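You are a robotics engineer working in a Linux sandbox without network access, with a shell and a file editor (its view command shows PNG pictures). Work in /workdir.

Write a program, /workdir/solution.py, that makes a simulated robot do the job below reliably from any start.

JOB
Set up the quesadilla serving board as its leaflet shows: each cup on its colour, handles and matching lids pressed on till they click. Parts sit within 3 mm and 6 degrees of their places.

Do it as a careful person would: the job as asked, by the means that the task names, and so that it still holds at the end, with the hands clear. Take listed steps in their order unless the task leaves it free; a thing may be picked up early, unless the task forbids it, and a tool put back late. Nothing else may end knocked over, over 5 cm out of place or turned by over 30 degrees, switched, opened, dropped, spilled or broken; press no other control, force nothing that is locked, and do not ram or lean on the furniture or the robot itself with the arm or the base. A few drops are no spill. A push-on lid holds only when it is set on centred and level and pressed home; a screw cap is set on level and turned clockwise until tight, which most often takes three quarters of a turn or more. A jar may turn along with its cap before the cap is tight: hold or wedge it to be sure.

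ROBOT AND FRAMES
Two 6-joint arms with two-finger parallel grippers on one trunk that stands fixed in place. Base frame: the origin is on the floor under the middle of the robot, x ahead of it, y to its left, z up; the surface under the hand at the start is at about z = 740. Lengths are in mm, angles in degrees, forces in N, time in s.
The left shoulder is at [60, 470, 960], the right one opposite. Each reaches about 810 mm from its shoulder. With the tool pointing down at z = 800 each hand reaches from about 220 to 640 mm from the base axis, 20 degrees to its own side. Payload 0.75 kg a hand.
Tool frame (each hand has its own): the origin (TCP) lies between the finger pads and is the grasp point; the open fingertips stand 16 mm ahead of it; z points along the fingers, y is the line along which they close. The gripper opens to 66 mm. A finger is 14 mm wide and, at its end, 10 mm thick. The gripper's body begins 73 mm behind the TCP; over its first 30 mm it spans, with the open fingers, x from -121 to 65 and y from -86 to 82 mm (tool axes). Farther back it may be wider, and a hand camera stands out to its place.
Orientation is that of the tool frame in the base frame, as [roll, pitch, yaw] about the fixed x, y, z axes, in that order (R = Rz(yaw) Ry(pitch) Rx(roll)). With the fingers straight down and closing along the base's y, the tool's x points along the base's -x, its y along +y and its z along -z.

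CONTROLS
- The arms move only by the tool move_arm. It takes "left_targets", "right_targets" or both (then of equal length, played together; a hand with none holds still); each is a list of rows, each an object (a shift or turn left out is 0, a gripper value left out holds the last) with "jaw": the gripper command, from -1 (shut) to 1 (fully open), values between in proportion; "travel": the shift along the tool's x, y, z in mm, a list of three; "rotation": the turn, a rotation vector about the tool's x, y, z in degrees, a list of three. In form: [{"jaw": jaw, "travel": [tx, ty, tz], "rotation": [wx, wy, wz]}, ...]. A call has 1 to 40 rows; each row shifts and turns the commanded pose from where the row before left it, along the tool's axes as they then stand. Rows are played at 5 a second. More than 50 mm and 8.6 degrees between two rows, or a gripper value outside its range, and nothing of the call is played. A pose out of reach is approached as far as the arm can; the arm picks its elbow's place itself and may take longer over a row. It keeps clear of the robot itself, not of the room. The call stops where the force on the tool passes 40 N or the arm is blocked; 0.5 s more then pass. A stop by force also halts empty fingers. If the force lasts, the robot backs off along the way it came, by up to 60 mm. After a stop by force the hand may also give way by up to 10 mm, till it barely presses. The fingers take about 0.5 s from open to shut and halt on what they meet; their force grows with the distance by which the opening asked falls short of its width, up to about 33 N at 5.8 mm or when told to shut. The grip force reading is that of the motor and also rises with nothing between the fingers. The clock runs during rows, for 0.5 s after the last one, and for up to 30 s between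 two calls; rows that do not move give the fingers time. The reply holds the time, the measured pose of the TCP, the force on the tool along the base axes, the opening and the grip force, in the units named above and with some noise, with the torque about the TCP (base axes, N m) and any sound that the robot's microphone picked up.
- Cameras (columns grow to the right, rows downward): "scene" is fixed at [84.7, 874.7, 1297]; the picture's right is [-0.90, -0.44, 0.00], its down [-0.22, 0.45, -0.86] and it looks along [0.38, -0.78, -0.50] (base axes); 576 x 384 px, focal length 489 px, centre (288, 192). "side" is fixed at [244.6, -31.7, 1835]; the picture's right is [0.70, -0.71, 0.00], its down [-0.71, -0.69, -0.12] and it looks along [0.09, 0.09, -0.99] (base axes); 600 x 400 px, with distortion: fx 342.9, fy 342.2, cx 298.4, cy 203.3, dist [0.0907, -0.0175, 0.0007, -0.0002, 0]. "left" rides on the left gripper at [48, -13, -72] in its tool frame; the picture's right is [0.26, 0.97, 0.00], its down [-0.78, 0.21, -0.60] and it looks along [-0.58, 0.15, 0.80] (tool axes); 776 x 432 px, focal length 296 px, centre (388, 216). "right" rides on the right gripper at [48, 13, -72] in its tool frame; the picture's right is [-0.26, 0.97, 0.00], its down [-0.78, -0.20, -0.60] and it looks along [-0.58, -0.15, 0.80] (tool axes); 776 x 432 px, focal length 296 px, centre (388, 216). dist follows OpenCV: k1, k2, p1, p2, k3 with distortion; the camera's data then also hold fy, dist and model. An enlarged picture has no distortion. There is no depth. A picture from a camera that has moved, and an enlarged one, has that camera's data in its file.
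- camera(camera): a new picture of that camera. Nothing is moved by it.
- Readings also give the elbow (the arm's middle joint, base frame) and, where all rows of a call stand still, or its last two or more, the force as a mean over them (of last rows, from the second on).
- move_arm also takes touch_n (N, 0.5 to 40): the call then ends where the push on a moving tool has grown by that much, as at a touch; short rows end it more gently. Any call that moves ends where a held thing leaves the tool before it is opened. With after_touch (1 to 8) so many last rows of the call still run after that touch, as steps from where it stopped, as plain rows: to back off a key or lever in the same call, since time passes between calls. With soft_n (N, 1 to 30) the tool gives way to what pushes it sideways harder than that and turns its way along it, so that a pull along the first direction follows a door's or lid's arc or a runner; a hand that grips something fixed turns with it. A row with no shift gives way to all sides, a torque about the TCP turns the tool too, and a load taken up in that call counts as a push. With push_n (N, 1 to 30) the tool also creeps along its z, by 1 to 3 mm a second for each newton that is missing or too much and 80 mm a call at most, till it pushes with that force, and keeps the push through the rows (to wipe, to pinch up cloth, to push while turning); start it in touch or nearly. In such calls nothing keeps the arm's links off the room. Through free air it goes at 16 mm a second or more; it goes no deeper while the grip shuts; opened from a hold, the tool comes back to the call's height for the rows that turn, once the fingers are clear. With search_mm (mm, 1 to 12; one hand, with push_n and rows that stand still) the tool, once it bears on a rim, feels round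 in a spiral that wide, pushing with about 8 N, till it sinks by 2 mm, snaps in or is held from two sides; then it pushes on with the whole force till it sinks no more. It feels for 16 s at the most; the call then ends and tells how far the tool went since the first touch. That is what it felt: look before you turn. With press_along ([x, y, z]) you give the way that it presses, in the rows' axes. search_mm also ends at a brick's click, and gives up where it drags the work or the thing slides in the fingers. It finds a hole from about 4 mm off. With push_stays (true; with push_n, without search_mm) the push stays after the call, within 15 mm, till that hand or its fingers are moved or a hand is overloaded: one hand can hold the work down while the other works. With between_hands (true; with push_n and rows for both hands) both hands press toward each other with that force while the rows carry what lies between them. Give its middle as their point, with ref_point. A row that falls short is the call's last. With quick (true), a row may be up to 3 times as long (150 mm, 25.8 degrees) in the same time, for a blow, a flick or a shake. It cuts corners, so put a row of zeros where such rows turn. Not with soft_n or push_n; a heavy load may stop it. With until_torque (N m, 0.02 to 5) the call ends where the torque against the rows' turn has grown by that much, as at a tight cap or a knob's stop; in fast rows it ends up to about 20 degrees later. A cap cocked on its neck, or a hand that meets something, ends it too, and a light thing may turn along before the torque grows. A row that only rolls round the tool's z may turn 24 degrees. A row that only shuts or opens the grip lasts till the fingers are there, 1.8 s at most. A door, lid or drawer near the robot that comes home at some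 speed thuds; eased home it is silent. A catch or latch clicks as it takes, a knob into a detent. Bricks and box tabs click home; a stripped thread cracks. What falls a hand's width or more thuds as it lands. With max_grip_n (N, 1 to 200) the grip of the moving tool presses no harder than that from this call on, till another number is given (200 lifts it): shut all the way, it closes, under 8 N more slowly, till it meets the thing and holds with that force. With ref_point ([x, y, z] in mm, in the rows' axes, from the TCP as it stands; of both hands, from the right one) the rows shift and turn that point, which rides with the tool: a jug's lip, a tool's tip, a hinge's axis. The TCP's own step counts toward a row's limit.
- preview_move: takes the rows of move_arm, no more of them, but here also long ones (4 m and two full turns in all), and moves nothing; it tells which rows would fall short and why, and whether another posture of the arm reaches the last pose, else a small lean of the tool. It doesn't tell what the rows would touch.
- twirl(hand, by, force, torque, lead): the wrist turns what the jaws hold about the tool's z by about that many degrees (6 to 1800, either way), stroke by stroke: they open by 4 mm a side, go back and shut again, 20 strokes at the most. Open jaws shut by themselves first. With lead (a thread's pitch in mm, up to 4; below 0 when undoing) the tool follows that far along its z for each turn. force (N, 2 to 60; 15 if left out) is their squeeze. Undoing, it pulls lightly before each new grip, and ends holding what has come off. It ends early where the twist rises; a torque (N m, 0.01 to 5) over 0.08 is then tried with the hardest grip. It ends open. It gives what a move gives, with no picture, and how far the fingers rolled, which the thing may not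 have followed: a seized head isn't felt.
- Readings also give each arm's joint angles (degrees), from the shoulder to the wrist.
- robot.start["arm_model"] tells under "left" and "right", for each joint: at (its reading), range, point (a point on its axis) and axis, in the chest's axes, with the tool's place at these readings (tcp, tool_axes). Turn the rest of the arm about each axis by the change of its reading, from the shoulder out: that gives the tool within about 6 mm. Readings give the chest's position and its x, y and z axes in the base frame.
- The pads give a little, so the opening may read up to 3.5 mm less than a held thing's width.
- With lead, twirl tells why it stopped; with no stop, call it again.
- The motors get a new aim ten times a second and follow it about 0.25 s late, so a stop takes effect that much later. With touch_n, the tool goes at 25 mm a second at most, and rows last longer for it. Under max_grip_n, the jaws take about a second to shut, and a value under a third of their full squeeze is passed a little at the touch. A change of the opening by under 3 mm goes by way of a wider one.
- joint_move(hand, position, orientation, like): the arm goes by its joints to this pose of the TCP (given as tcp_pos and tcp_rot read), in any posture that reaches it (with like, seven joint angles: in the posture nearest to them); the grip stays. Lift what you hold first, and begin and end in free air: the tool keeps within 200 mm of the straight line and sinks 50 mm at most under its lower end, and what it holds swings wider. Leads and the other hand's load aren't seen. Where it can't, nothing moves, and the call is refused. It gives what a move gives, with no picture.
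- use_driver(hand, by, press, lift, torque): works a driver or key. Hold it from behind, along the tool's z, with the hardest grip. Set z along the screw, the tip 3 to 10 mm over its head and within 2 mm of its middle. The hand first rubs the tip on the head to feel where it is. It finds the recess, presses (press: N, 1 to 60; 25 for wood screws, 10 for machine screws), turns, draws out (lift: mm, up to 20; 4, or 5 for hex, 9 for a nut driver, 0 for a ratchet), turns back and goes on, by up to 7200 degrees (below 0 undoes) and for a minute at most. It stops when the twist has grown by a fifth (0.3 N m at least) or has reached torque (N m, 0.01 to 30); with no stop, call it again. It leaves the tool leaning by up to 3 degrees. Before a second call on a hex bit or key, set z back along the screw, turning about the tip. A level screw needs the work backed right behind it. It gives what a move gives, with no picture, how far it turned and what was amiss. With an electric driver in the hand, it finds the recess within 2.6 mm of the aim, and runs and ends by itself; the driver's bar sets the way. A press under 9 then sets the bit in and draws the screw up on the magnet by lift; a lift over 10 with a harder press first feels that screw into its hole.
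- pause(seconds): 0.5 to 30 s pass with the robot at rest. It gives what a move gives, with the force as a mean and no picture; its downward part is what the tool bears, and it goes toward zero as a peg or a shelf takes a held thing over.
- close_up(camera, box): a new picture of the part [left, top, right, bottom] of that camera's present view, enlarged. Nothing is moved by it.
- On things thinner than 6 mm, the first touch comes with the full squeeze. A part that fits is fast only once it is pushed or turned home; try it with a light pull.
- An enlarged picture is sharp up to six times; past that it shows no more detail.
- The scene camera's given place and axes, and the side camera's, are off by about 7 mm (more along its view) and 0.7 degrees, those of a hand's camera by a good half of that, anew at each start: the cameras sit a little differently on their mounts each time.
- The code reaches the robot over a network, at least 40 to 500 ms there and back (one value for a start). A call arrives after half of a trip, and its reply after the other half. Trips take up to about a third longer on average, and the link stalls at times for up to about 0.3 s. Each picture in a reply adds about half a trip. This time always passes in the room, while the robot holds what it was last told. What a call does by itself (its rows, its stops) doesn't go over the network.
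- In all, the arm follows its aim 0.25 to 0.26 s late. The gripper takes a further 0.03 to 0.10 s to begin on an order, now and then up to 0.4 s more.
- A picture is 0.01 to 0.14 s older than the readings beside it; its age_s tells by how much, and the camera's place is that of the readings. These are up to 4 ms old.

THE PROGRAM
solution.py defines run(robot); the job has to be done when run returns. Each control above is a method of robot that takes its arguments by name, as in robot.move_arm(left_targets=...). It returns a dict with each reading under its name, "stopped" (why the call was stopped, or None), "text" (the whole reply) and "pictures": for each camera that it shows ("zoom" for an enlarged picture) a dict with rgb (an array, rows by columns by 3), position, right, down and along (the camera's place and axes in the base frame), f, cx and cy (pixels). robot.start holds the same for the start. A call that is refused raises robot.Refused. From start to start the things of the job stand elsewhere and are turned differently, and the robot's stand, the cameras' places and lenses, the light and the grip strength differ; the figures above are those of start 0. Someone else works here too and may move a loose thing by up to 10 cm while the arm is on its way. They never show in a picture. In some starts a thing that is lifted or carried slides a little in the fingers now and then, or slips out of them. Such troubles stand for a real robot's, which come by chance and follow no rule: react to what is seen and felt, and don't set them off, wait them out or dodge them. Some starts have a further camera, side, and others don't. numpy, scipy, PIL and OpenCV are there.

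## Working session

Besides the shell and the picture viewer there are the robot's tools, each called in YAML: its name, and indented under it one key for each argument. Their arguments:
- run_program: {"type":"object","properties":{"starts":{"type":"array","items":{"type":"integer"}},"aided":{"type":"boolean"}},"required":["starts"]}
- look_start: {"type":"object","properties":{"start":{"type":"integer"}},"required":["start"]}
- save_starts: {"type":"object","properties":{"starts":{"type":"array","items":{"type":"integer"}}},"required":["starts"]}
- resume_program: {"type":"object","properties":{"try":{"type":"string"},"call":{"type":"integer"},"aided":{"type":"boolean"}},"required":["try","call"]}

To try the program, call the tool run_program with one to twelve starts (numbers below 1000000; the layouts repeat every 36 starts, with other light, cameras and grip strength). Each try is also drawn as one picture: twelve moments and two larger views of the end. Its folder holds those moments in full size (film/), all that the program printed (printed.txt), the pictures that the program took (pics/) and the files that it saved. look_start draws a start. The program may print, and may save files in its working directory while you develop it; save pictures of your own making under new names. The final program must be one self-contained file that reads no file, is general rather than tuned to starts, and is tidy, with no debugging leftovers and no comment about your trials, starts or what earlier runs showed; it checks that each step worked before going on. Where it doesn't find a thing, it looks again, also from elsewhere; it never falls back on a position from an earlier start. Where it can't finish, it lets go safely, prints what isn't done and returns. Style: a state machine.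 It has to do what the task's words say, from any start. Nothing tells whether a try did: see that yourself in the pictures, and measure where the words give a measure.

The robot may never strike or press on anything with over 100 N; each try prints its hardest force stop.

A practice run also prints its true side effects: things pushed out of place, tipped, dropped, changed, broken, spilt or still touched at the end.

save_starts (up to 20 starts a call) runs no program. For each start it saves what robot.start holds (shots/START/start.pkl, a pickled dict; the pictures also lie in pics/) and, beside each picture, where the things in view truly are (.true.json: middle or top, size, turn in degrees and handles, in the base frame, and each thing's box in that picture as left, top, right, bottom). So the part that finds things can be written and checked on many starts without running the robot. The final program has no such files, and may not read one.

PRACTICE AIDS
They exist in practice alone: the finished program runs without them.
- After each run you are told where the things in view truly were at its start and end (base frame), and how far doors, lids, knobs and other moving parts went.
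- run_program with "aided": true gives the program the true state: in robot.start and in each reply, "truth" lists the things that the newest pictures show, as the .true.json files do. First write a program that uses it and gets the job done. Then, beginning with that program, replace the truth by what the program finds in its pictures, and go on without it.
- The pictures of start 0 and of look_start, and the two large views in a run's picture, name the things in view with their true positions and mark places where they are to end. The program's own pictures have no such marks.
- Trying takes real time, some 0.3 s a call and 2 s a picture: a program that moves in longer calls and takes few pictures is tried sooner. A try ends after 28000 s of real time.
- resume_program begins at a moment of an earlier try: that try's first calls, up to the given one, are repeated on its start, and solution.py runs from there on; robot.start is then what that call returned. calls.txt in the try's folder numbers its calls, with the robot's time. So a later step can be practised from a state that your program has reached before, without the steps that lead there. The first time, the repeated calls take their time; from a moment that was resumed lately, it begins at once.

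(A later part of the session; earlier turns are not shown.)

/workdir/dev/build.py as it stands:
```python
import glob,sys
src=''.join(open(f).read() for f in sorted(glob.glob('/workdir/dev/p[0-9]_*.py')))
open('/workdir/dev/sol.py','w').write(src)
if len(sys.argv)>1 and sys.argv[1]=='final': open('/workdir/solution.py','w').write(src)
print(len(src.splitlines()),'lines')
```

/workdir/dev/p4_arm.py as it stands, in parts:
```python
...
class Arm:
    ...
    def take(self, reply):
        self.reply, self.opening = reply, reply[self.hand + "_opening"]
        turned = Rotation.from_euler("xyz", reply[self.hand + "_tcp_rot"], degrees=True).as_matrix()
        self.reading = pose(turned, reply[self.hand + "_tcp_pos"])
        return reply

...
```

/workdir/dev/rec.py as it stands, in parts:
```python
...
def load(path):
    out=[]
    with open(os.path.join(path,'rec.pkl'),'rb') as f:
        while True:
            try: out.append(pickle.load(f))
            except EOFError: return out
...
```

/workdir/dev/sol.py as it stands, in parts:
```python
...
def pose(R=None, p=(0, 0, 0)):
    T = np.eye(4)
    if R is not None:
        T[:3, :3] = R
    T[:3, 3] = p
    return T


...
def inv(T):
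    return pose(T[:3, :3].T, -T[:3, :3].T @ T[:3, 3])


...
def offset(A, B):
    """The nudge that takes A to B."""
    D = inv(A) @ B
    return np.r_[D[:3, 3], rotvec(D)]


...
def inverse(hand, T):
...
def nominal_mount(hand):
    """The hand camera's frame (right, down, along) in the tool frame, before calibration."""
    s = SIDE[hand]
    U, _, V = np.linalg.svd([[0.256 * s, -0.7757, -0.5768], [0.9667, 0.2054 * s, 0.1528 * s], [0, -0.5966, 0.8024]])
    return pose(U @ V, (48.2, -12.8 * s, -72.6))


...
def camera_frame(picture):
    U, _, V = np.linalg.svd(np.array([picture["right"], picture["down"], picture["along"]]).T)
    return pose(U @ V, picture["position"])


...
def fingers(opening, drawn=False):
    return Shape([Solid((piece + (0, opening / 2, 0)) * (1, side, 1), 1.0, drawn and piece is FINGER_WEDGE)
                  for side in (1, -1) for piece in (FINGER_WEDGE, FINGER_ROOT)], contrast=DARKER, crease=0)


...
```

run_program:
  starts: [9,13,0]

```text
start 9: the program crashed; ended at 11 s after 6 calls; force stops 0; side effects: none; picture: runs/008_start9/film.png
truly, at the start (base frame, mm): serving board middle [425.0, 54.0, 757.0], turned -90.0 degrees; divider middle [424.0, 418.0, 769.0], turned -91.0 degrees; divider middle [423.0, 388.0, 769.0], turned -91.0 degrees; divider middle [423.0, 358.0, 769.0], turned -91.0 degrees; divider middle [423.0, 328.0, 769.0], turned -91.0 degrees; divider middle [422.0, 298.0, 769.0], turned -91.0 degrees; dip spoon middle [344.0, 409.0, 786.0], turned -91.0 degrees; dip spoon middle [343.0, 359.0, 786.0], turned -91.0 degrees; dip spoon middle [342.0, 309.0, 786.0], turned -91.0 degrees; toasted quesadilla middle [504.0, 329.0, 766.0], turned 176.0 degrees; toasted quesadilla middle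 [664.0, 73.0, 766.0], turned 102.0 degrees; toasted quesadilla middle [616.0, 294.0, 770.0], turned -95.0 degrees; toasted quesadilla middle [614.0, 260.0, 770.0], turned -95.0 degrees; salsa cup middle [474.0, -155.0, 757.0], turned 87.0 degrees; sour cream cup middle [723.0, -178.0, 757.0], turned 117.0 degrees; guacamole cup middle [393.0, -208.0, 757.0], turned 129.0 degrees
truly, at the end (base frame, mm): serving board middle [425.0, 54.0, 757.0], turned -90.0 degrees; divider middle [424.0, 418.0, 769.0], turned -91.0 degrees; divider middle [423.0, 388.0, 769.0], turned -91.0 degrees; divider middle [423.0, 358.0, 769.0], turned -91.0 degrees; divider middle [423.0, 328.0, 769.0], turned -91.0 degrees; divider middle [422.0, 298.0, 769.0], turned -91.0 degrees; dip spoon middle [344.0, 409.0, 786.0], turned -91.0 degrees; dip spoon middle [343.0, 359.0, 786.0], turned -91.0 degrees; dip spoon middle [342.0, 309.0, 786.0], turned -91.0 degrees; toasted quesadilla middle [504.0, 329.0, 766.0], turned 176.0 degrees; toasted quesadilla middle [664.0, 73.0, 766.0], turned 102.0 degrees; toasted quesadilla middle [616.0, 294.0, 770.0], turned -95.0 degrees; toasted quesadilla middle [614.0, 260.0, 770.0], turned -95.0 degrees; salsa cup middle [474.0, -155.0, 757.0], turned 87.0 degrees; sour cream cup middle [723.0, -178.0, 757.0], turned 117.0 degrees; guacamole cup middle [393.0, -208.0, 757.0], turned 129.0 degrees
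Traceback (most recent call last):
  File "solution.py", line 18, in run
    go(a,peer(h,(400,40*s,764),330,s*45,14)); v=a.look(); c.fit_mount(a.picture,a.opening); v=c.view(a.picture,fingers(a.opening))
                                                ~~~~~~^^
  File "/workdir/dev/sol.py", line 672, in look
    reply = self.take(self.robot.camera(camera=self.hand))
  File "/workdir/dev/sol.py", line 662, in take
    self.reply, self.opening = reply, reply[self.hand + "_opening"]
                                      ~~~~~^^^^^^^^^^^^^^^^^^^^^^^^
KeyError: 'left_opening'

start 13: the program crashed; ended at 11 s after 6 calls; force stops 0; side effects: none; picture: runs/008_start13/film.png
truly, at the start (base frame, mm): serving board middle [392.0, 23.0, 757.0], turned -86.0 degrees; divider middle [386.0, 369.0, 769.0], turned -89.0 degrees; divider middle [387.0, 339.0, 769.0], turned -89.0 degrees; divider middle [387.0, 309.0, 769.0], turned -89.0 degrees; divider middle [388.0, 279.0, 769.0], turned -89.0 degrees; divider middle [389.0, 249.0, 769.0], turned -89.0 degrees; dip spoon middle [306.0, 357.0, 786.0], turned -89.0 degrees; dip spoon middle [307.0, 307.0, 786.0], turned -89.0 degrees; dip spoon middle [309.0, 257.0, 786.0], turned -89.0 degrees; toasted quesadilla middle [539.0, 336.0, 770.0], turned -80.0 degrees; toasted quesadilla middle [664.0, 303.0, 766.0], turned -174.0 degrees; toasted quesadilla middle [551.0, 269.0, 770.0], turned -80.0 degrees; toasted quesadilla middle [580.0, 57.0, 766.0], turned -64.0 degrees; salsa cup middle [622.0, -156.0, 757.0], turned -18.0 degrees; sour cream cup middle [423.0, -237.0, 757.0], turned -130.0 degrees; guacamole cup middle [317.0, -221.0, 757.0], turned 101.0 degrees
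truly, at the end (base frame, mm): serving board middle [392.0, 23.0, 757.0], turned -86.0 degrees; divider middle [386.0, 369.0, 769.0], turned -89.0 degrees; divider middle [387.0, 339.0, 769.0], turned -89.0 degrees; divider middle [387.0, 309.0, 769.0], turned -89.0 degrees; divider middle [388.0, 279.0, 769.0], turned -89.0 degrees; divider middle [389.0, 249.0, 769.0], turned -89.0 degrees; dip spoon middle [306.0, 357.0, 786.0], turned -89.0 degrees; dip spoon middle [307.0, 307.0, 786.0], turned -89.0 degrees; dip spoon middle [309.0, 257.0, 786.0], turned -89.0 degrees; toasted quesadilla middle [539.0, 336.0, 770.0], turned -80.0 degrees; toasted quesadilla middle [664.0, 303.0, 766.0], turned -174.0 degrees; toasted quesadilla middle [551.0, 269.0, 770.0], turned -80.0 degrees; toasted quesadilla middle [580.0, 57.0, 766.0], turned -64.0 degrees; salsa cup middle [622.0, -156.0, 757.0], turned -18.0 degrees; sour cream cup middle [423.0, -237.0, 757.0], turned -130.0 degrees; guacamole cup middle [317.0, -221.0, 757.0], turned 101.0 degrees
Traceback (most recent call last):
  File "solution.py", line 18, in run
    go(a,peer(h,(400,40*s,764),330,s*45,14)); v=a.look(); c.fit_mount(a.picture,a.opening); v=c.view(a.picture,fingers(a.opening))
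                                                ~~~~~~^^
  File "/workdir/dev/sol.py", line 672, in look
    reply = self.take(self.robot.camera(camera=self.hand))
  File "/workdir/dev/sol.py", line 662, in take
    self.reply, self.opening = reply, reply[self.hand + "_opening"]
                                      ~~~~~^^^^^^^^^^^^^^^^^^^^^^^^
KeyError: 'left_opening'

start 0: the program crashed; ended at 14 s after 6 calls; force stops 0; side effects: none; picture: runs/008_start0/film.png
truly, at the start (base frame, mm): serving board middle [411.0, 115.0, 757.0], turned -90.0 degrees; divider middle [377.0, 463.0, 769.0], turned -87.0 degrees; divider middle [379.0, 434.0, 769.0], turned -87.0 degrees; divider middle [380.0, 404.0, 769.0], turned -87.0 degrees; divider middle [382.0, 374.0, 769.0], turned -87.0 degrees; divider middle [384.0, 344.0, 769.0], turned -87.0 degrees; dip spoon middle [298.0, 449.0, 786.0], turned -87.0 degrees; dip spoon middle [301.0, 399.0, 786.0], turned -87.0 degrees; dip spoon middle [303.0, 349.0, 786.0], turned -87.0 degrees; toasted quesadilla middle [582.0, 441.0, 770.0], turned -100.0 degrees; toasted quesadilla middle [576.0, 408.0, 770.0], turned -100.0 degrees; toasted quesadilla middle [569.0, 374.0, 770.0], turned -100.0 degrees; toasted quesadilla middle [632.0, 104.0, 766.0], turned 169.0 degrees; salsa cup middle [529.0, -165.0, 757.0], turned -138.0 degrees; sour cream cup middle [424.0, -180.0, 757.0], turned 140.0 degrees; guacamole cup middle [301.0, -278.0, 757.0], turned 14.0 degrees
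truly, at the end (base frame, mm): serving board middle [411.0, 115.0, 757.0], turned -90.0 degrees; divider middle [377.0, 463.0, 769.0], turned -87.0 degrees; divider middle [379.0, 434.0, 769.0], turned -87.0 degrees; divider middle [380.0, 404.0, 769.0], turned -87.0 degrees; divider middle [382.0, 374.0, 769.0], turned -87.0 degrees; divider middle [384.0, 344.0, 769.0], turned -87.0 degrees; dip spoon middle [298.0, 449.0, 786.0], turned -87.0 degrees; dip spoon middle [301.0, 399.0, 786.0], turned -87.0 degrees; dip spoon middle [303.0, 349.0, 786.0], turned -87.0 degrees; toasted quesadilla middle [582.0, 441.0, 770.0], turned -100.0 degrees; toasted quesadilla middle [576.0, 408.0, 770.0], turned -100.0 degrees; toasted quesadilla middle [569.0, 374.0, 770.0], turned -100.0 degrees; toasted quesadilla middle [632.0, 104.0, 766.0], turned 169.0 degrees; salsa cup middle [529.0, -165.0, 757.0], turned -138.0 degrees; sour cream cup middle [424.0, -180.0, 757.0], turned 140.0 degrees; guacamole cup middle [301.0, -278.0, 757.0], turned 14.0 degrees
Traceback (most recent call last):
  File "solution.py", line 18, in run
    go(a,peer(h,(400,40*s,764),330,s*45,14)); v=a.look(); c.fit_mount(a.picture,a.opening); v=c.view(a.picture,fingers(a.opening))
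                                                ~~~~~~^^
  File "/workdir/dev/sol.py", line 672, in look
    reply = self.take(self.robot.camera(camera=self.hand))
  File "/workdir/dev/sol.py", line 662, in take
    self.reply, self.opening = reply, reply[self.hand + "_opening"]
                                      ~~~~~^^^^^^^^^^^^^^^^^^^^^^^^
KeyError: 'left_opening'
```

```bash
cd /workdir; python - <<'EOF'
s=open('dev/p4_arm.py').read()
s=s.replace('''        reply = self.take(self.robot.camera(camera=self.hand))
        self.picture = reply["pictures"][self.hand]
        return self.calibration.view(self.picture, fingers(self.opening))
''','''        self.picture = self.robot.camera(camera=self.hand)["pictures"][self.hand]
        view = self.calibration.view(self.picture, fingers(self.opening))
        self.reading = view.reading
        return view
''')
open('dev/p4_arm.py','w').write(s)
EOF
python dev/build.py; python - <<'EOF'
import sys; sys.path.insert(0,'/workdir/dev')
import rec
for n,k,r in rec.load('/workdir/runs/008_start9')[1:]: print(n,list(r.keys()),r['text'][:400],'\n')
EOF
```

```text
713 lines
joint_move ['stopped', 'text', 'time_s', 'left_tcp_pos', 'left_tcp_rot', 'left_contact_force', 'left_ft_torque', 'left_opening', 'left_grip_force', 'left_joint angles', 'left_elbow', 'right_tcp_pos', 'right_tcp_rot', 'right_contact_force', 'right_ft_torque', 'right_opening', 'right_grip_force', 'right_joint angles', 'right_elbow', 'chest position', 'chest axes', 'pictures'] time_s: 0.9
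left_tcp_pos: [404.7, 214.1, 1006.1]
left_tcp_rot: [179.4, -0.8, 179.9]
left_contact_force: [-0.4, -0.4, 2.6]
left_ft_torque: [0.06, -0.01, -0.02]
left_opening: 66.0
left_grip_force: 0.0
left_joint angles: [36.6, 14.8, 0.0, 80.7, 0.0, 85.5, 36.4]
left_elbow: [169.3, 389.9, 1235.0]
right_tcp_pos: [333.5, -118.1, 1037.3]
right_tcp_rot: [-179.4, -0.5, -179.9]
right_contact_force: [-1.0, - 

move_arm ['stopped', 'text', 'time_s', 'left_tcp_pos', 'left_tcp_rot', 'left_contact_force', 'left_mean force', 'left_ft_torque', 'left_opening', 'left_grip_force', 'left_joint angles', 'left_elbow', 'right_tcp_pos', 'right_tcp_rot', 'right_contact_force', 'right_mean force', 'right_ft_torque', 'right_opening', 'right_grip_force', 'right_joint angles', 'right_elbow', "left joints allow a turn about the tool's z of", 'chest position', 'chest axes', 'pictures'] time_s: 3.7
left_tcp_pos: [336.1, 502.9, 1032.8]
left_tcp_rot: [-179.9, 0.7, -173.8]
left_contact_force: [4.6, 0.5, 0.8]
left_mean force: [4.6, 0.71, 0.92]
left_ft_torque: [0.07, -0.13, 0.04]
left_opening: 66.0
left_grip_force: 0.1
left_joint angles: [-6.8, -15.5, 0.0, 111.6, 0.1, 83.2, -0.7]
left_elbow: [37.7, 465.2, 1265.1]
right_tcp_pos: [333.5, -118.0, 1037.5]
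right_tcp_rot: [-179.5, -0.5, -17 

joint_move ['stopped', 'text', 'time_s', 'left_tcp_pos', 'left_tcp_rot', 'left_contact_force', 'left_ft_torque', 'left_opening', 'left_grip_force', 'left_joint angles', 'left_elbow', 'right_tcp_pos', 'right_tcp_rot', 'right_contact_force', 'right_ft_torque', 'right_opening', 'right_grip_force', 'right_joint angles', 'right_elbow', 'chest position', 'chest axes', 'pictures'] time_s: 4.5
left_tcp_pos: [335.9, 502.9, 1032.7]
left_tcp_rot: [-179.9, 0.7, -173.8]
left_contact_force: [4.2, -0.7, 1.8]
left_ft_torque: [0.06, -0.11, 0.02]
left_opening: 66.0
left_grip_force: 0.0
left_joint angles: [-6.8, -15.5, 0.0, 111.7, 0.1, 83.2, -0.7]
left_elbow: [38.9, 469.6, 1267.2]
right_tcp_pos: [333.6, -117.7, 1035.5]
right_tcp_rot: [-179.2, -0.6, -179.9]
right_contact_force: [-0.7, 0 

move_arm ['stopped', 'text', 'time_s', 'left_tcp_pos', 'left_tcp_rot', 'left_contact_force', 'left_mean force', 'left_ft_torque', 'left_opening', 'left_grip_force', 'left_joint angles', 'left_elbow', 'right_tcp_pos', 'right_tcp_rot', 'right_contact_force', 'right_mean force', 'right_ft_torque', 'right_opening', 'right_grip_force', 'right_joint angles', 'right_elbow', "right joints allow a turn about the tool's z of", 'chest position', 'chest axes', 'pictures'] time_s: 7.7
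left_tcp_pos: [335.4, 502.6, 1032.8]
left_tcp_rot: [-179.9, 0.6, -173.8]
left_contact_force: [3.4, -0.4, -0.2]
left_mean force: [3.66, 0.05, 0.36]
left_ft_torque: [0.02, -0.11, 0.0]
left_opening: 66.0
left_grip_force: 0.1
left_joint angles: [-6.8, -15.5, 0.0, 111.8, 0.1, 83.2, -0.7]
left_elbow: [38.9, 469.6, 1267.2]
right_tcp_pos: [339.3, -498.4, 1032.0]
right_tcp_rot: [179.8, 0.2, 174 

move_arm ['stopped', 'text', 'time_s', 'left_tcp_pos', 'left_tcp_rot', 'left_contact_force', 'left_mean force', 'left_ft_torque', 'left_opening', 'left_grip_force', 'left_joint angles', 'left_elbow', 'right_tcp_pos', 'right_tcp_rot', 'right_contact_force', 'right_mean force', 'right_ft_torque', 'right_opening', 'right_grip_force', 'right_joint angles', 'right_elbow', "left joints allow a turn about the tool's z of", 'chest position', 'chest axes', 'pictures'] time_s: 11.1
left_tcp_pos: [366.1, 56.0, 1007.5]
left_tcp_rot: [179.7, -0.5, 173.5]
left_contact_force: [-5.7, 7.7, -3.1]
left_mean force: [-4.45, 6.23, -2.81]
left_ft_torque: [-0.08, -0.09, 0.02]
left_opening: 66.0
left_grip_force: 0.1
left_joint angles: [53.5, 34.4, 0.0, 49.3, 0.2, 96.9, 46.9]
left_elbow: [188.6, 295.7, 1173.9]
right_tcp_pos: [339.5, -498.7, 1031.9]
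right_tcp_rot: [179.8, 0.3, 1 

camera ['stopped', 'text', 'taken', 'pictures'] taken 
```

run_program:
  starts: [9,13]

```text
start 9: the program ran to its end; ended at 121 s after 74 calls; force stops 0; side effects: none; picture: runs/009_start9/film.png
truly, at the start (base frame, mm): serving board middle [425.0, 54.0, 757.0], turned -90.0 degrees; divider middle [424.0, 418.0, 769.0], turned -91.0 degrees; divider middle [423.0, 388.0, 769.0], turned -91.0 degrees; divider middle [423.0, 358.0, 769.0], turned -91.0 degrees; divider middle [423.0, 328.0, 769.0], turned -91.0 degrees; divider middle [422.0, 298.0, 769.0], turned -91.0 degrees; dip spoon middle [344.0, 409.0, 786.0], turned -91.0 degrees; dip spoon middle [343.0, 359.0, 786.0], turned -91.0 degrees; dip spoon middle [342.0, 309.0, 786.0], turned -91.0 degrees; toasted quesadilla middle [504.0, 329.0, 766.0], turned 176.0 degrees; toasted quesadilla middle [664.0, 73.0, 766.0], turned 102.0 degrees; toasted quesadilla middle [616.0, 294.0, 770.0], turned -95.0 degrees; toasted quesadilla middle [614.0, 260.0, 770.0], turned -95.0 degrees; salsa cup middle [474.0, -155.0, 757.0], turned 87.0 degrees; sour cream cup middle [723.0, -178.0, 757.0], turned 117.0 degrees; guacamole cup middle [393.0, -208.0, 757.0], turned 129.0 degrees
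truly, at the end (base frame, mm): serving board middle [425.0, 54.0, 757.0], turned -90.0 degrees; divider middle [424.0, 418.0, 769.0], turned -91.0 degrees; divider middle [423.0, 388.0, 769.0], turned -91.0 degrees; divider middle [423.0, 358.0, 769.0], turned -91.0 degrees; divider middle [423.0, 328.0, 769.0], turned -91.0 degrees; divider middle [422.0, 298.0, 769.0], turned -91.0 degrees; dip spoon middle [344.0, 409.0, 786.0], turned -91.0 degrees; dip spoon middle [343.0, 359.0, 786.0], turned -91.0 degrees; dip spoon middle [342.0, 309.0, 786.0], turned -91.0 degrees; toasted quesadilla middle [504.0, 329.0, 766.0], turned 176.0 degrees; toasted quesadilla middle [664.0, 73.0, 766.0], turned 102.0 degrees; toasted quesadilla middle [616.0, 294.0, 770.0], turned -95.0 degrees; toasted quesadilla middle [614.0, 260.0, 770.0], turned -95.0 degrees; salsa cup middle [474.0, -155.0, 757.0], turned 87.0 degrees; sour cream cup middle [723.0, -178.0, 757.0], turned 117.0 degrees; guacamole cup middle [393.0, -208.0, 757.0], turned 129.0 degrees
-1.98  1.52 -2.85] [0.29 0.37 0.1 ] [ 1.  1. -1. -1.  1.  1.] [-0.01  0.01  0.55 -0.04 -0.1  -0.1 ]
    0 [-1.21  1.31 -2.83] [0.39 0.27 0.09] [ 0.  1. -1.  1. -1.  1.] [-0.02  0.16  0.28  0.1   0.03 -0.14]
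    -3 [ 0.48 -0.08 -0.47] [-0.09 -0.05  0.09] [ 0.  1. -1. -1. -1.  1.] [ 0.04  0.04  0.01 -0.03 -0.16 -0.04]
    10 [-1.63  1.5  -3.13] [ 0.41  0.26 -0.16] [-1. -1. -1.  1.  1.  1.] [-0.05  0.08  0.48  0.13 -0.09  0.08]
    40 [-2.08  0.44 -2.39] [0.52 0.44 0.13] [ 1. -1. -1. -1.  1. -1.] [-0.15  0.23  0.06  0.08  0.38 -0.3 ]
    10 [-2.33 -0.44 -2.39] [ 0.01  0.04 -0.06] [ 1.  1.  1. -1. -1.  1.] [-0.2  -0.11  0.68 -0.02 -0.53 -0.14]
    5 [-0.76 -0.3  -0.99] [-0.08  0.04 -0.07] [ 1.  1. -1.  0. -1.  1.] [-0.05 -0.03  0.25 -0.09 -0.25  0.05]
    10 [-2.4   0.44 -2.26] [0.22 0.46 0.24] [-1.  1.  1.  1. -1. -1.] [-0.14  0.11  0.1  -0.31  0.33 -0.13]
    6 [-1.8   1.39 -3.29] [ 0.32  0.48 -0.04] [ 1.  1.  1.  1. -1. -1.] [-0.    0.07  0.38 -0.31  0.01  0.18]
    3 [-0.53 -0.06 -1.45] [-0.16  0.13  0.09] [ 0.  1. -1.  1. -1. -1.] [ 0.    0.04  0.19 -0.09 -0.24 -0.2 ]
    0 [-0.75 -0.07 -0.88] [-0.07  0.23  0.03] [ 0.  1.  0.  1. -1. -1.] [-0.    0.02  0.06 -0.25 -0.04  0.05]
    -3 [-0.95  1.54 -1.62] [ 0.27  0.04 -0.01] [ 0.  1.  1.  1. -1. -1.] [-0.03 -0.09  0.47  0.19 -0.09 -0.16]
    10 [-1.59  1.76 -6.52] [0.51 0.75 0.17] [ 1. -1. -1. -1.  1.  1.] [ 0.06  0.48  0.17 -0.45  0.15  0.13]
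    40 [-1.81  1.59 -4.57] [0.58 0.6  0.17] [-1. -1. -1. -1.  1.  1.] [-0.03  0.29  0.17 -0.26  0.37  0.05]
    10 [-3.62 -0.51 -2.87] [0.48 0.35 0.08] [ 0.  1.  1.  1. -1. -1.] [-0.37  0.25 -0.   -0.06  0.51 -0.22]
    5 [-1.62  0.96 -2.39] [0.48 0.28 0.05] [ 1.  1.  1.  1. -1. -1.] [-0.11  0.15  0.1  -0.04  0.34  0.02]
right 0 [ 369.48  -57.5  1011.61] [ 53.05 -44.16  36.84   0.19  97.68  46.47] 0.88 380 [-13.29  -0.51   2.42   2.3   -0.73  -0.98]
right 1 [379.91 -18.32 910.06] [ 57.19 -25.56  22.68  -7.04  99.35 -48.22] 0.89 409 [ 0.47 -2.43 -1.7  -0.39  0.22  0.07]
right 2 [404.27  -4.64 890.86] [ 53.32 -43.16  60.87   0.7   51.77  -1.84] 0.87 282 [-1.52 -1.41  0.25  0.31  0.12 -0.07]
right 3 [390.39   3.97 882.31] [ 55.39 -23.19  22.9   -0.79  91.26 100.81] 0.85 235 [ 0.15  0.79 -0.47  0.05 -0.17  0.01]
right 4 [394.97  28.65 883.6 ] [ 59.64 -27.3   31.61 -10.95  77.52  51.19] 0.87 314 [-0.53 -0.08  0.2   0.01  0.13  0.01]
right 5 [401.37  -8.31 872.29] [ 53.47 -21.9   22.34   0.16  92.31   8.52] 0.88 305 [-0.47 -0.15 -0.23 -0.04  0.03  0.06]
74 88.81168055534363

start 13: the program ran to its end; ended at 157 s after 94 calls; force stops 0; side effects: none; picture: runs/009_start13/film.png
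truly, at the start (base frame, mm): serving board middle [392.0, 23.0, 757.0], turned -86.0 degrees; divider middle [386.0, 369.0, 769.0], turned -89.0 degrees; divider middle [387.0, 339.0, 769.0], turned -89.0 degrees; divider middle [387.0, 309.0, 769.0], turned -89.0 degrees; divider middle [388.0, 279.0, 769.0], turned -89.0 degrees; divider middle [389.0, 249.0, 769.0], turned -89.0 degrees; dip spoon middle [306.0, 357.0, 786.0], turned -89.0 degrees; dip spoon middle [307.0, 307.0, 786.0], turned -89.0 degrees; dip spoon middle [309.0, 257.0, 786.0], turned -89.0 degrees; toasted quesadilla middle [539.0, 336.0, 770.0], turned -80.0 degrees; toasted quesadilla middle [664.0, 303.0, 766.0], turned -174.0 degrees; toasted quesadilla middle [551.0, 269.0, 770.0], turned -80.0 degrees; toasted quesadilla middle [580.0, 57.0, 766.0], turned -64.0 degrees; salsa cup middle [622.0, -156.0, 757.0], turned -18.0 degrees; sour cream cup middle [423.0, -237.0, 757.0], turned -130.0 degrees; guacamole cup middle [317.0, -221.0, 757.0], turned 101.0 degrees
truly, at the end (base frame, mm): serving board middle [392.0, 23.0, 757.0], turned -86.0 degrees; divider middle [386.0, 369.0, 769.0], turned -89.0 degrees; divider middle [387.0, 339.0, 769.0], turned -89.0 degrees; divider middle [387.0, 309.0, 769.0], turned -89.0 degrees; divider middle [388.0, 279.0, 769.0], turned -89.0 degrees; divider middle [389.0, 249.0, 769.0], turned -89.0 degrees; dip spoon middle [306.0, 357.0, 786.0], turned -89.0 degrees; dip spoon middle [307.0, 307.0, 786.0], turned -89.0 degrees; dip spoon middle [309.0, 257.0, 786.0], turned -89.0 degrees; toasted quesadilla middle [539.0, 336.0, 770.0], turned -80.0 degrees; toasted quesadilla middle [664.0, 303.0, 766.0], turned -174.0 degrees;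 toasted quesadilla middle [551.0, 269.0, 770.0], turned -80.0 degrees; toasted quesadilla middle [580.0, 57.0, 766.0], turned -64.0 degrees; salsa cup middle [622.0, -156.0, 757.0], turned -18.0 degrees; sour cream cup middle [423.0, -237.0, 757.0], turned -130.0 degrees; guacamole cup middle [317.0, -221.0, 757.0], turned 101.0 degrees
6  0.09]
right 2 [369.32 -29.09 891.53] [ 54.68 -51.01  74.5    1.02  45.69  -2.42] 0.75 283 [ 0.47  0.84 -0.27  0.46  0.14 -0.22]
right 3 [377.35  12.91 882.62] [ 56.99 -23.67  23.77  -0.87  90.55 100.74] 0.73 298 [ 0.6   0.61 -0.22 -0.22 -0.33  0.02]
right 4 [358.17   4.7  886.33] [ 61.74 -38.7   52.38 -11.78  68.2   53.99] 0.71 354 [-0.34  0.06 -0.12  0.08 -0.03 -0.03]
right 5 [388.79  -0.83 872.98] [ 54.83 -22.96  24.27   0.44  91.17   8.36] 0.77 252 [-0.05 -0.13  0.23 -0.03  0.03  0.04]
    10 [-0.83 -0.7  -1.44] [-0.26  0.25 -0.16] [ 0.  1.  1.  1. -1.  1.] [0.01 0.12 0.06 0.04 0.18 0.17]
    6 [-0.64 -0.78 -1.72] [-0.23  0.05  0.05] [ 0.  1.  1. -1. -1. -1.] [ 0.04  0.02  0.29 -0.1  -0.1   0.01]
    3 [ 0.35 -0.07 -1.94] [0.12 0.32 0.15] [-1.  1.  0.  1. -1.  0.] [-0.15  0.23 -0.04  0.33 -0.09 -0.37]
    0 [ 0.38 -1.36 -0.73] [-0.16  0.17  0.17] [ 1. -1.  1. -1. -1.  1.] [-0.13  0.02  0.1   0.04  0.1  -0.31]
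    -3 [-0.33 -1.04 -1.31] [-0.12 -0.03  0.28] [ 1.  1.  1. -1. -1.  1.] [-0.   -0.12  0.47 -0.1  -0.28 -0.26]
    10 [-2.5  -2.62 -6.98] [-0.63  0.59  0.06] [ 0. -1. -1.  1.  1.  1.] [ 0.01  0.2   0.99  0.09 -0.33 -0.07]
    40 [-2.31 -2.49 -6.78] [-0.74  0.57  0.16] [ 0. -1. -1. -1.  1.  1.] [ 0.03  0.17  1.    0.   -0.24 -0.13]
    10 [-0.01 -2.08 -0.2 ] [-0.4  -0.18  0.04] [-1.  1.  1.  0. -1.  1.] [ 0.01 -0.23  0.47 -0.39 -0.03  0.04]
    5 [-0.53 -1.48 -0.42] [-0.02 -0.01 -0.04] [ 0.  1.  1.  1. -1. -1.] [-0.04 -0.35  0.74 -0.02 -0.38  0.01]
    10 [-1.11 -1.84 -1.45] [-0.28  0.05  0.29] [-1.  1.  1. -1. -1.  1.] [ 0.02 -0.37  0.95 -0.08 -0.38 -0.1 ]
    6 [-0.58 -2.71 -2.58] [-0.5   0.21 -0.1 ] [ 0.  1. -1. -1. -1.  1.] [-0.05 -0.12  0.63 -0.03  0.05  0.04]
    3 [-0.68  0.01 -0.45] [ 0.12 -0.04  0.01] [ 1.  1. -1. -1. -1.  1.] [ 0.06 -0.13  0.37 -0.1  -0.29  0.24]
    0 [-0.01  0.34  0.85] [ 0.22 -0.11  0.16] [-1.  1. -1.  0. -1.  0.] [ 0.   -0.21  0.29 -0.06 -0.36  0.02]
    -3 [ 1.42 -1.02  1.65] [ 0.23 -0.11 -0.43] [ 0.  1. -1. -1.  0.  1.] [-0.13 -0.22  0.15 -0.13 -0.03  0.4 ]
    10 [-2.64 -2.75 -8.52] [-1.    0.69  0.1 ] [ 1. -1. -1.  1.  1. -1.] [ 0.05  0.39  0.63  0.28  0.11 -0.18]
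    40 [-2.06 -3.52 -9.66] [-1.    0.95 -0.04] [-1. -1. -1.  1.  1. -1.] [-0.09  0.32  0.89  0.5   0.04 -0.16]
    10 [-0.88 -1.85 -3.17] [-0.44  0.31  0.14] [ 1.  1.  1. -1. -1.  1.] [-0.04 -0.02  0.51  0.16 -0.06 -0.22]
    5 [-0.92 -0.92 -0.96] [-0.21  0.18 -0.15] [ 1.  1. -1. -1. -1.  1.] [ 0.04 -0.02  0.15  0.06  0.2   0.11]
94 109.49824690818787
```

```bash
cd /workdir; cat > /tmp/a.py <<'EOF'
import sys,pickle,time; sys.path.insert(0,'/workdir/dev')
import sol as S, dbg, numpy as np, cv2
np.set_printoptions(suppress=True,precision=2,linewidth=220,floatmode='fixed',sign=' ')
for s in (13,):
  B,cal,pics,L=pickle.load(open(f'/workdir/runs/009_start{s}/out.pkl','rb'))
  for h in S.HANDS:
    print(s,h); pc=pr=None
    for hh,step,(start,ways,target,lead,q) in L:
        if hh!=h: continue
        c=target+lead
        if pc is not None: print('%2d'%step,q[1:3].round(0),'dc',(c-pc).clip(-9.9,9.9),'dq',(q-pr).clip(-9.9,9.9),'lag',c-q)
        pc,pr=c,q
EOF
python /tmp/a.py
```

```text
13 left
40 [-45.00  38.00] dc [-9.90  9.90 -9.90 -0.00  9.90 -9.90] dq [-9.90  9.90 -9.90  0.05  9.90 -9.90] lag [-0.13 -0.06 -1.26 -0.10  0.64 -0.15]
40 [-26.00  22.00] dc [-2.81  9.90 -9.90  5.20  0.75  9.90] dq [-2.81  9.90 -9.90  4.89  1.95  9.90] lag [-0.14 -0.96  0.23  0.20 -0.56  0.32]
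40 [-58.00  86.00] dc [ 4.68 -9.90  9.90 -8.01 -9.90 -9.90] dq [ 4.81 -9.90  9.90 -8.32 -9.90 -9.90] lag [-0.27 -2.44  0.05  0.51 -0.19 -0.63]
40 [-36.00  46.00] dc [-2.42  9.90 -9.90  1.76  9.90 -9.90] dq [-2.85  9.90 -9.90  2.19  9.90 -9.90] lag [ 0.17 -0.66 -0.21  0.07 -0.19 -0.37]
40 [-47.00  67.00] dc [-5.22 -9.90  9.90  9.90 -9.90  9.90] dq [-5.03 -9.90  9.90  9.90 -9.90  9.90] lag [-0.02 -3.00  0.56  0.01 -0.67  0.64]
40 [-30.00  36.00] dc [ 7.63  9.90 -9.90 -9.90  9.90  9.90] dq [ 7.31  9.90 -9.90 -9.90  9.90  9.90] lag [ 0.30 -0.37 -0.77 -0.20  0.12  0.40]
40 [-49.00  47.00] dc [ 4.18 -9.90  9.90 -9.90  9.90 -9.90] dq [ 4.27 -9.90  9.90 -9.90  9.90 -9.90] lag [ 0.21 -2.71  0.33  0.09  0.11 -0.07]
40 [-35.00  22.00] dc [ 9.90  9.90 -9.90  2.04  9.90  9.90] dq [ 9.90  9.90 -9.90  2.16  9.90  9.90] lag [ 0.25 -0.60 -0.26 -0.03 -0.10  0.44]
40 [-36.00  23.00] dc [ 3.63 -2.82  0.62  7.79 -9.34  6.13] dq [ 3.67 -0.50  0.16  7.66 -8.36  6.43] lag [ 0.21 -2.92  0.20  0.10 -1.07  0.14]
40 [-36.00  23.00] dc [ 9.90  2.18 -0.65  0.82  0.81  9.90] dq [ 9.90 -0.53  0.37  0.98 -0.19  9.90] lag [ 0.25 -0.21 -0.83 -0.07 -0.07  0.22]
40 [-46.00  42.00] dc [-1.25 -9.90  9.90 -2.17  2.98 -1.77] dq [-0.72 -9.79  9.90 -2.09  2.53 -1.31] lag [-0.28 -2.49 -0.09 -0.14  0.38 -0.24]
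40 [-81.00  92.00] dc [-3.70 -9.90  9.90 -0.78 -9.90 -3.11] dq [-3.92 -9.90  9.90 -0.64 -9.90 -3.11] lag [-0.06 -1.80  0.16 -0.29 -0.20 -0.24]
40 [-46.00  57.00] dc [-9.90  9.90 -9.90  3.26 -9.90 -9.90] dq [-9.90  9.90 -9.90  2.73 -9.90 -9.90] lag [-0.16 -0.50 -0.60  0.24  0.15  0.03]
15 [-44.00  61.00] dc [-0.01  2.21  4.65 -0.01 -6.75  0.49] dq [-0.08  2.06  3.91  0.15 -6.17  0.60] lag [-0.09 -0.35  0.14  0.09 -0.43 -0.08]
 3 [-43.00  62.00] dc [ 0.31  0.26  0.33 -0.49 -0.60 -0.50] dq [-0.01  0.40  0.50 -0.22 -0.70 -0.51] lag [ 0.23 -0.49 -0.03 -0.18 -0.32 -0.07]
 2 [-43.00  62.00] dc [ 0.00  0.20 -0.36  0.50 -0.45  0.50] dq [ 0.09  0.41 -0.29  0.07 -0.05  0.07] lag [ 0.14 -0.70 -0.10  0.24 -0.72  0.36]
 2 [-43.00  62.00] dc [-0.01 -1.94  0.84 -0.01 -0.44 -0.00] dq [ 0.01 -0.13  0.25  0.06 -0.47  0.21] lag [ 0.11 -2.51  0.49  0.17 -0.70  0.15]
 2 [-43.00  62.00] dc [-0.02  2.36  0.23 -0.49 -0.44 -0.50] dq [ 0.01  0.32  0.47 -0.30 -0.66 -0.17] lag [ 0.08 -0.47  0.24 -0.01 -0.48 -0.18]
 5 [-43.00  62.00] dc [-0.26 -3.04 -1.64  0.50  2.43  0.50] dq [-0.06 -0.61 -0.80  0.48  1.97 -0.18] lag [-0.12 -2.90 -0.60  0.00 -0.01  0.50]
10 [-45.00  59.00] dc [ 0.30 -1.73 -2.91 -0.50  4.64  0.01] dq [ 0.05 -1.92 -2.75 -0.40  4.55  0.28] lag [ 0.13 -2.71 -0.76 -0.10  0.08  0.22]
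15 [-44.00  62.00] dc [-0.02  3.88  3.51  0.50 -5.14 -0.51] dq [-0.03  1.40  2.83  0.24 -4.81 -0.12] lag [ 0.15 -0.23 -0.08  0.17 -0.25 -0.16]
 3 [-44.00  62.00] dc [ 0.02  0.33  0.42 -0.50 -0.75  0.50] dq [ 0.07  0.37  0.41 -0.32 -0.92  0.20] lag [ 0.10 -0.27 -0.08 -0.02 -0.08  0.14]
40 [-44.00  58.00] dc [-9.90 -0.05 -4.12  9.90 -9.90 -9.90] dq [-9.90  0.04 -3.50  9.90 -9.90 -9.90] lag [-0.21 -0.37 -0.70  0.55 -0.17 -0.51]
15 [-41.00  61.00] dc [ 0.00  2.67  3.85  1.90 -5.19 -3.43] dq [-0.15  2.74  2.99  2.00 -4.95 -3.70] lag [-0.06 -0.45  0.17  0.46 -0.40 -0.23]
 3 [-41.00  62.00] dc [ 0.30  0.31  0.26  0.21 -0.49 -0.35] dq [ 0.16  0.30  0.18  0.05 -0.63  0.02] lag [ 0.08 -0.44  0.24  0.62 -0.26 -0.60]
 2 [-40.00  62.00] dc [-0.30  0.24  0.19  0.16 -0.36 -0.26] dq [ 0.00  0.33  0.11  0.26 -0.21 -0.49] lag [-0.22 -0.54  0.32  0.51 -0.41 -0.37]
 2 [-40.00  62.00] dc [ 0.00  0.24  0.18  0.16 -0.36 -0.26] dq [-0.02  0.17  0.09  0.13 -0.18 -0.28] lag [-0.20 -0.47  0.40  0.54 -0.59 -0.35]
 2 [-40.00  62.00] dc [ 0.00  0.24  0.17  0.16 -0.36 -0.26] dq [ 0.00  0.29  0.49  0.21 -0.55 -0.24] lag [-0.20 -0.52  0.09  0.49 -0.40 -0.37]
 5 [-40.00  61.00] dc [ 0.00 -3.17 -1.39 -1.19  2.07  1.64] dq [-0.04 -0.58 -0.99 -0.89  2.03  1.33] lag [-0.15 -3.12 -0.31  0.20 -0.36 -0.06]
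10 [-43.00  59.00] dc [-0.00 -2.07 -2.32 -1.46  3.84  2.58] dq [-0.07 -2.26 -2.10 -1.15  3.53  2.37] lag [-0.09 -2.93 -0.54 -0.11 -0.05  0.14]
15 [-41.00  61.00] dc [ 0.30  4.22  2.92  1.96 -4.34 -3.08] dq [-0.00  1.67  2.22  1.35 -3.99 -2.90] lag [ 0.22 -0.38  0.16  0.50 -0.40 -0.04]
 3 [-40.00  62.00] dc [ 0.00  0.39  0.32  0.26 -0.61 -0.44] dq [ 0.08  0.50  0.30  0.19 -0.61 -0.34] lag [ 0.14 -0.49  0.18  0.57 -0.40 -0.14]
40 [-94.00 100.00] dc [ 9.90 -9.90  9.90 -9.90  9.90  9.90] dq [ 9.90 -9.90  9.90 -9.90  9.90  9.90] lag [ 0.34  0.18 -0.47 -0.07  0.05  0.18]
13 right
40 [-44.00  37.00] dc [ 9.90  9.90 -9.90 -0.50  9.90  9.90] dq [ 9.90  9.90 -9.90 -0.57  9.90  9.90] lag [ 0.11 -0.62 -0.44  0.02  0.09  0.28]
40 [-26.00  23.00] dc [ 4.78  9.90 -9.90 -5.91  2.49 -9.90] dq [ 4.76  9.90 -9.90 -5.91  3.29 -9.90] lag [ 0.12 -0.66  0.35  0.02 -0.70 -0.01]
40 [-51.00  75.00] dc [-4.19 -9.90  9.90  7.60 -9.90  9.90] dq [-4.24 -9.90  9.90  8.13 -9.90  9.90] lag [ 0.17 -2.48 -0.25 -0.51  0.05  0.57]
40 [-23.00  23.00] dc [ 2.09  9.90 -9.90 -1.20  9.90  9.90] dq [ 2.34  9.90 -9.90 -1.85  9.90  9.90] lag [-0.08 -0.45 -0.77  0.15  0.24  0.20]
40 [-38.00  52.00] dc [ 4.80 -9.90  9.90 -9.90 -9.90 -9.90] dq [ 4.65 -9.90  9.90 -9.90 -9.90 -9.90] lag [ 0.07 -2.96  0.24 -0.03 -0.35 -0.46]
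40 [-23.00  24.00] dc [-7.08  9.90 -9.90  9.90  9.90 -9.90] dq [-6.90  9.90 -9.90  9.90  9.90 -9.90] lag [-0.11 -0.23 -1.22  0.11  0.43 -0.13]
40 [-49.00  48.00] dc [-7.46 -9.90  9.90  9.90  9.61  9.90] dq [-7.30 -9.90  9.90  9.85  9.52  9.90] lag [-0.27 -2.64  0.03  0.40  0.52  0.22]
40 [-36.00  24.00] dc [-9.90  9.90 -9.90 -2.06  9.90 -9.90] dq [-9.90  9.90 -9.90 -1.68  9.90 -9.90] lag [-0.09 -0.12 -1.20  0.02  0.44 -0.25]
40 [-36.00  23.00] dc [-3.63 -2.81  0.00 -7.79 -9.33 -6.13] dq [-3.71 -0.25 -0.57 -7.78 -8.94 -6.09] lag [-0.02 -2.68 -0.63  0.01  0.05 -0.28]
40 [-36.00  23.00] dc [-9.90  2.16 -0.02 -0.85  0.78 -9.90] dq [-9.90  0.16 -0.55 -1.00  1.07 -9.90] lag [-0.12 -0.67 -0.10  0.16 -0.24 -0.08]
40 [-46.00  42.00] dc [ 1.25 -9.90  9.90  2.17  2.98  1.76] dq [ 0.88 -9.90  9.90  2.15  2.51  1.44] lag [ 0.26 -2.72  0.18  0.17  0.23  0.25]
40 [-81.00  92.00] dc [ 3.71 -9.90  9.90  0.79 -9.90  3.13] dq [ 3.89 -9.90  9.90  0.82 -9.90  3.40] lag [ 0.07 -1.66  0.12  0.15 -0.28 -0.02]
40 [-36.00  41.00] dc [ 9.90  9.90 -9.90 -3.22 -5.62  9.90] dq [ 9.90  9.90 -9.90 -2.95 -6.25  9.90] lag [ 0.15 -0.04 -1.21 -0.12  0.35  0.36]
15 [-34.00  45.00] dc [-0.00  1.38  5.76  0.50 -7.05  0.01] dq [ 0.01  1.81  4.31  0.17 -6.26  0.28] lag [ 0.14 -0.47  0.24  0.21 -0.43  0.08]
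 3 [-34.00  46.00] dc [-0.01  0.20  0.41 -0.50 -0.61 -0.50] dq [ 0.03  0.10  0.64 -0.14 -0.89 -0.16] lag [ 0.10 -0.37  0.01 -0.15 -0.15 -0.26]
 2 [-34.00  46.00] dc [-0.29  0.15  0.01  0.50 -0.45 -0.01] dq [-0.19  0.36 -0.04  0.43 -0.44 -0.38] lag [ 0.00 -0.58  0.05 -0.08 -0.16  0.12]
 2 [-34.00  46.00] dc [ 0.30 -1.99  0.58 -0.50 -0.45  0.51] dq [ 0.02 -0.05  0.43 -0.29 -0.26  0.07] lag [ 0.28 -2.52  0.20 -0.29 -0.35  0.56]
 2 [-34.00  47.00] dc [-0.00  2.31  0.28 -0.00 -0.44  0.00] dq [ 0.13  0.02  0.66 -0.14 -0.83  0.04] lag [ 0.15 -0.23 -0.17 -0.15  0.03  0.51]
 5 [-34.00  46.00] dc [ 0.00 -2.82 -1.88  0.50  2.46 -0.00] dq [ 0.01 -0.36 -0.76  0.19  1.90  0.19] lag [ 0.15 -2.70 -1.29  0.16  0.58  0.32]
10 [-35.00  42.00] dc [-0.01 -1.14 -3.68 -0.50  4.83 -0.01] dq [ 0.03 -1.17 -3.68 -0.09  4.92 -0.07] lag [ 0.11 -2.67 -1.30 -0.25  0.49  0.38]
15 [-35.00  46.00] dc [-0.30  3.29  4.28 -0.00 -5.33  0.01] dq [-0.02  0.74  3.15 -0.39 -4.62  0.17] lag [-0.16 -0.12 -0.17  0.14 -0.22  0.21]
 3 [-35.00  46.00] dc [-0.01  0.25  0.51  0.50 -0.76 -0.50] dq [-0.05  0.12  0.78  0.37 -1.11 -0.03] lag [-0.12  0.00 -0.44  0.27  0.13 -0.26]
40 [-33.00  41.00] dc [ 9.90  1.44 -6.79 -9.90 -9.90  9.90] dq [ 9.90  1.38 -5.57 -9.90 -9.90  9.90] lag [ 0.11  0.07 -1.65 -0.38  0.19  0.20]
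15 [-31.00  45.00] dc [-0.30  1.86  4.85 -1.35 -5.48  3.03] dq [-0.02  1.91  3.85 -1.56 -5.43  2.87] lag [-0.17  0.02 -0.65 -0.17  0.13  0.35]
 3 [-31.00  45.00] dc [-0.02  0.24 -0.27 -0.15 -0.51  0.30] dq [-0.06  0.49  0.01 -0.09 -0.07  0.44] lag [-0.12 -0.23 -0.93 -0.22 -0.30  0.21]
 2 [-31.00  45.00] dc [ 0.32  0.19  0.23 -0.11 -0.37  0.22] dq [ 0.11  0.17 -0.03 -0.18 -0.72  0.42] lag [ 0.09 -0.22 -0.67 -0.15  0.04  0.01]
 2 [-31.00  45.00] dc [-0.30  0.19  0.23 -0.02 -0.37 -0.02] dq [-0.06  0.11  0.15 -0.07 -0.44 -0.00] lag [-0.15 -0.14 -0.59 -0.10  0.11 -0.01]
 2 [-30.00  45.00] dc [-0.00  0.20  0.22 -0.21 -0.00  0.46] dq [-0.13  0.19  0.08 -0.18 -0.04  0.60] lag [-0.02 -0.13 -0.45 -0.12  0.15 -0.15]
 5 [-31.00  44.00] dc [ 0.30 -2.96 -1.01  0.98  1.75 -1.46] dq [ 0.18 -0.20 -0.53  0.88  1.76 -1.54] lag [ 0.10 -2.89 -0.93 -0.03  0.14 -0.07]
10 [-32.00  42.00] dc [-0.30 -1.50 -3.01  1.03  4.03 -2.26] dq [-0.15 -1.57 -2.75  1.25  3.96 -2.24] lag [-0.06 -2.82 -1.19 -0.25  0.21 -0.09]
15 [-31.00  44.00] dc [ 0.30  3.65  3.61 -1.53 -4.53  2.76] dq [ 0.05  1.16  2.64 -1.36 -4.13  2.20] lag [ 0.19 -0.33 -0.21 -0.41 -0.19  0.47]
 3 [-31.00  44.00] dc [ 0.00  0.30 -0.19 -0.18 -0.63  0.37] dq [ 0.09  0.30  0.04 -0.28 -0.37  0.70] lag [ 0.11 -0.33 -0.45 -0.31 -0.45  0.14]
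40 [-93.00 101.00] dc [-9.90 -9.90  9.90  9.90  9.90 -9.90] dq [-9.90 -9.90  9.90  9.90  9.90 -9.90] lag [-0.27  0.11 -0.87  0.18  0.05 -0.18]
```

```bash
cd /workdir; cat > /tmp/a.py <<'EOF'
import sys,pickle,time; sys.path.insert(0,'/workdir/dev')
import sol as S, dbg, numpy as np, cv2, rec
from scipy.spatial.transform import Rotation as R
np.set_printoptions(suppress=True,precision=3,linewidth=220,floatmode='fixed',sign=' ')
log=rec.load('/workdir/runs/009_start13')
rs=[r for n,k,r in log if n=='move_arm' and 'left_targets' in k][10:]
for key in ('right_tcp_pos','right_tcp_rot','right_joint angles','right_elbow','right_opening'):
    A=np.array([r[key] for r in rs]); A=A if key!='right_tcp_rot' else A%360; A[:,1]=(A[:,1]+180)%360-180 if key=='right_tcp_rot' else A[:,1] if A.ndim>1 else 0; print(key,A.mean(0),A.std(0)) if A.ndim>1 else None
    if key=='right_elbow': break
print(np.std([r['right_opening'] for r in rs]))
D=[]
for i,(n,k,r) in enumerate(log):
    if n=='move_arm':
        h='left' if 'left_targets' in k else 'right'
        T=S.pose(R.from_euler('xyz',r[h+'_tcp_rot'],degrees=True).as_matrix(),r[h+'_tcp_pos']); q=S.inverse(h,T); j=np.array(r[h+'_joint angles'])
        if i<14: print(h,q,j)
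        if i+1<len(log) and log[i+1][0]=='camera':
            P=S.camera_frame(log[i+1][2]['pictures'][h])@S.inv(S.nominal_mount(h)); D.append((h,S.offset(T,P),S.inverse(h,P),j,q))
print(np.array([d[1] for d in D]).std(0),np.array([d[1] for d in D]).mean(0))
for d in D[::3]: print(d[0],d[2],d[3])
pickle.dump(D,open('/tmp/D.pkl','wb'))
EOF
python /tmp/a.py
```

```text
right_tcp_pos [ 338.871 -499.650 1030.750] [ 0.054  0.058  0.194]
right_tcp_rot [179.700  -0.121 173.754] [ 0.000  0.064  0.050]
right_joint angles [ -6.300 -14.404   0.000 111.100   0.304  83.500  -0.150] [ 0.000  0.054  0.000  0.000  0.020  0.000  0.050]
right_elbow [  43.442 -469.954 1264.054] [ 0.200  0.699  0.260]
0.0
left [  6.156 -94.199 100.044  -0.204  83.356   0.179] [ -6.200 -15.400   0.000 111.300   0.200  83.400  -0.300]
right [ -6.159 -93.592 100.014   0.302  83.278   0.006] [ -6.200 -14.800   0.000 111.200   0.300  83.300  -0.100]
left [-53.159 -44.522  37.814  -0.150  96.986 -46.577] [ 53.200  34.300   0.000  49.000   0.100  97.000  46.600]
left [-55.964 -25.561  21.848   4.741  98.938  48.016] [ 56.000  53.200   0.000  33.100  -4.800  98.900 -48.000]
left [-51.157 -58.488  85.960  -3.576  40.384   2.766] [51.200 20.300  0.000 97.100  3.500 40.500 -2.800]
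left [-54.011 -35.980  46.204  -1.384  79.435 -99.862] [ 54.000  42.800   0.000  57.300   1.400  79.500  99.800]
left [-59.037 -47.343  66.817  10.401  61.513 -55.217] [ 59.000  31.500   0.000  78.000 -10.400  61.500  55.100]
[ 0.269  0.233  0.181  0.056  0.055  0.030] [ 0.229 -0.255 -0.143 -0.075 -0.044 -0.044]
left [-53.241 -44.550  37.850  -0.019  96.983 -46.731] [ 53.200  34.300   0.000  49.000   0.100  97.000  46.600]
left [-54.062 -35.900  45.985  -1.251  79.662 -99.956] [ 54.000  42.800   0.000  57.300   1.400  79.500  99.800]
left [-47.500 -49.401  47.103 -12.904 100.696 -47.377] [  47.400   29.400    0.000   58.400   13.000  100.700   47.200]
left [ -6.728 -36.456  23.210  -2.042 104.505  -5.165] [   6.700   42.500    0.000   34.200    2.100  104.700    5.100]
right [ 53.173 -44.264  37.485  -0.245  97.237  46.406] [53.200 34.800  0.000 48.200 -0.200 97.600 46.400]
right [ 56.024 -23.706  24.085   0.104  91.409  98.866] [ 56.000  55.400   0.000  34.700   0.100  91.800  98.900]
right [ 46.472 -49.429  48.272  11.374 101.742  46.768] [  46.500   29.600    0.000   59.100   11.400  102.000   46.800]
right [  5.399 -35.708  22.885   1.037 106.415   4.572] [   5.500   43.200    0.000   33.800    1.000  106.600    4.600]
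```

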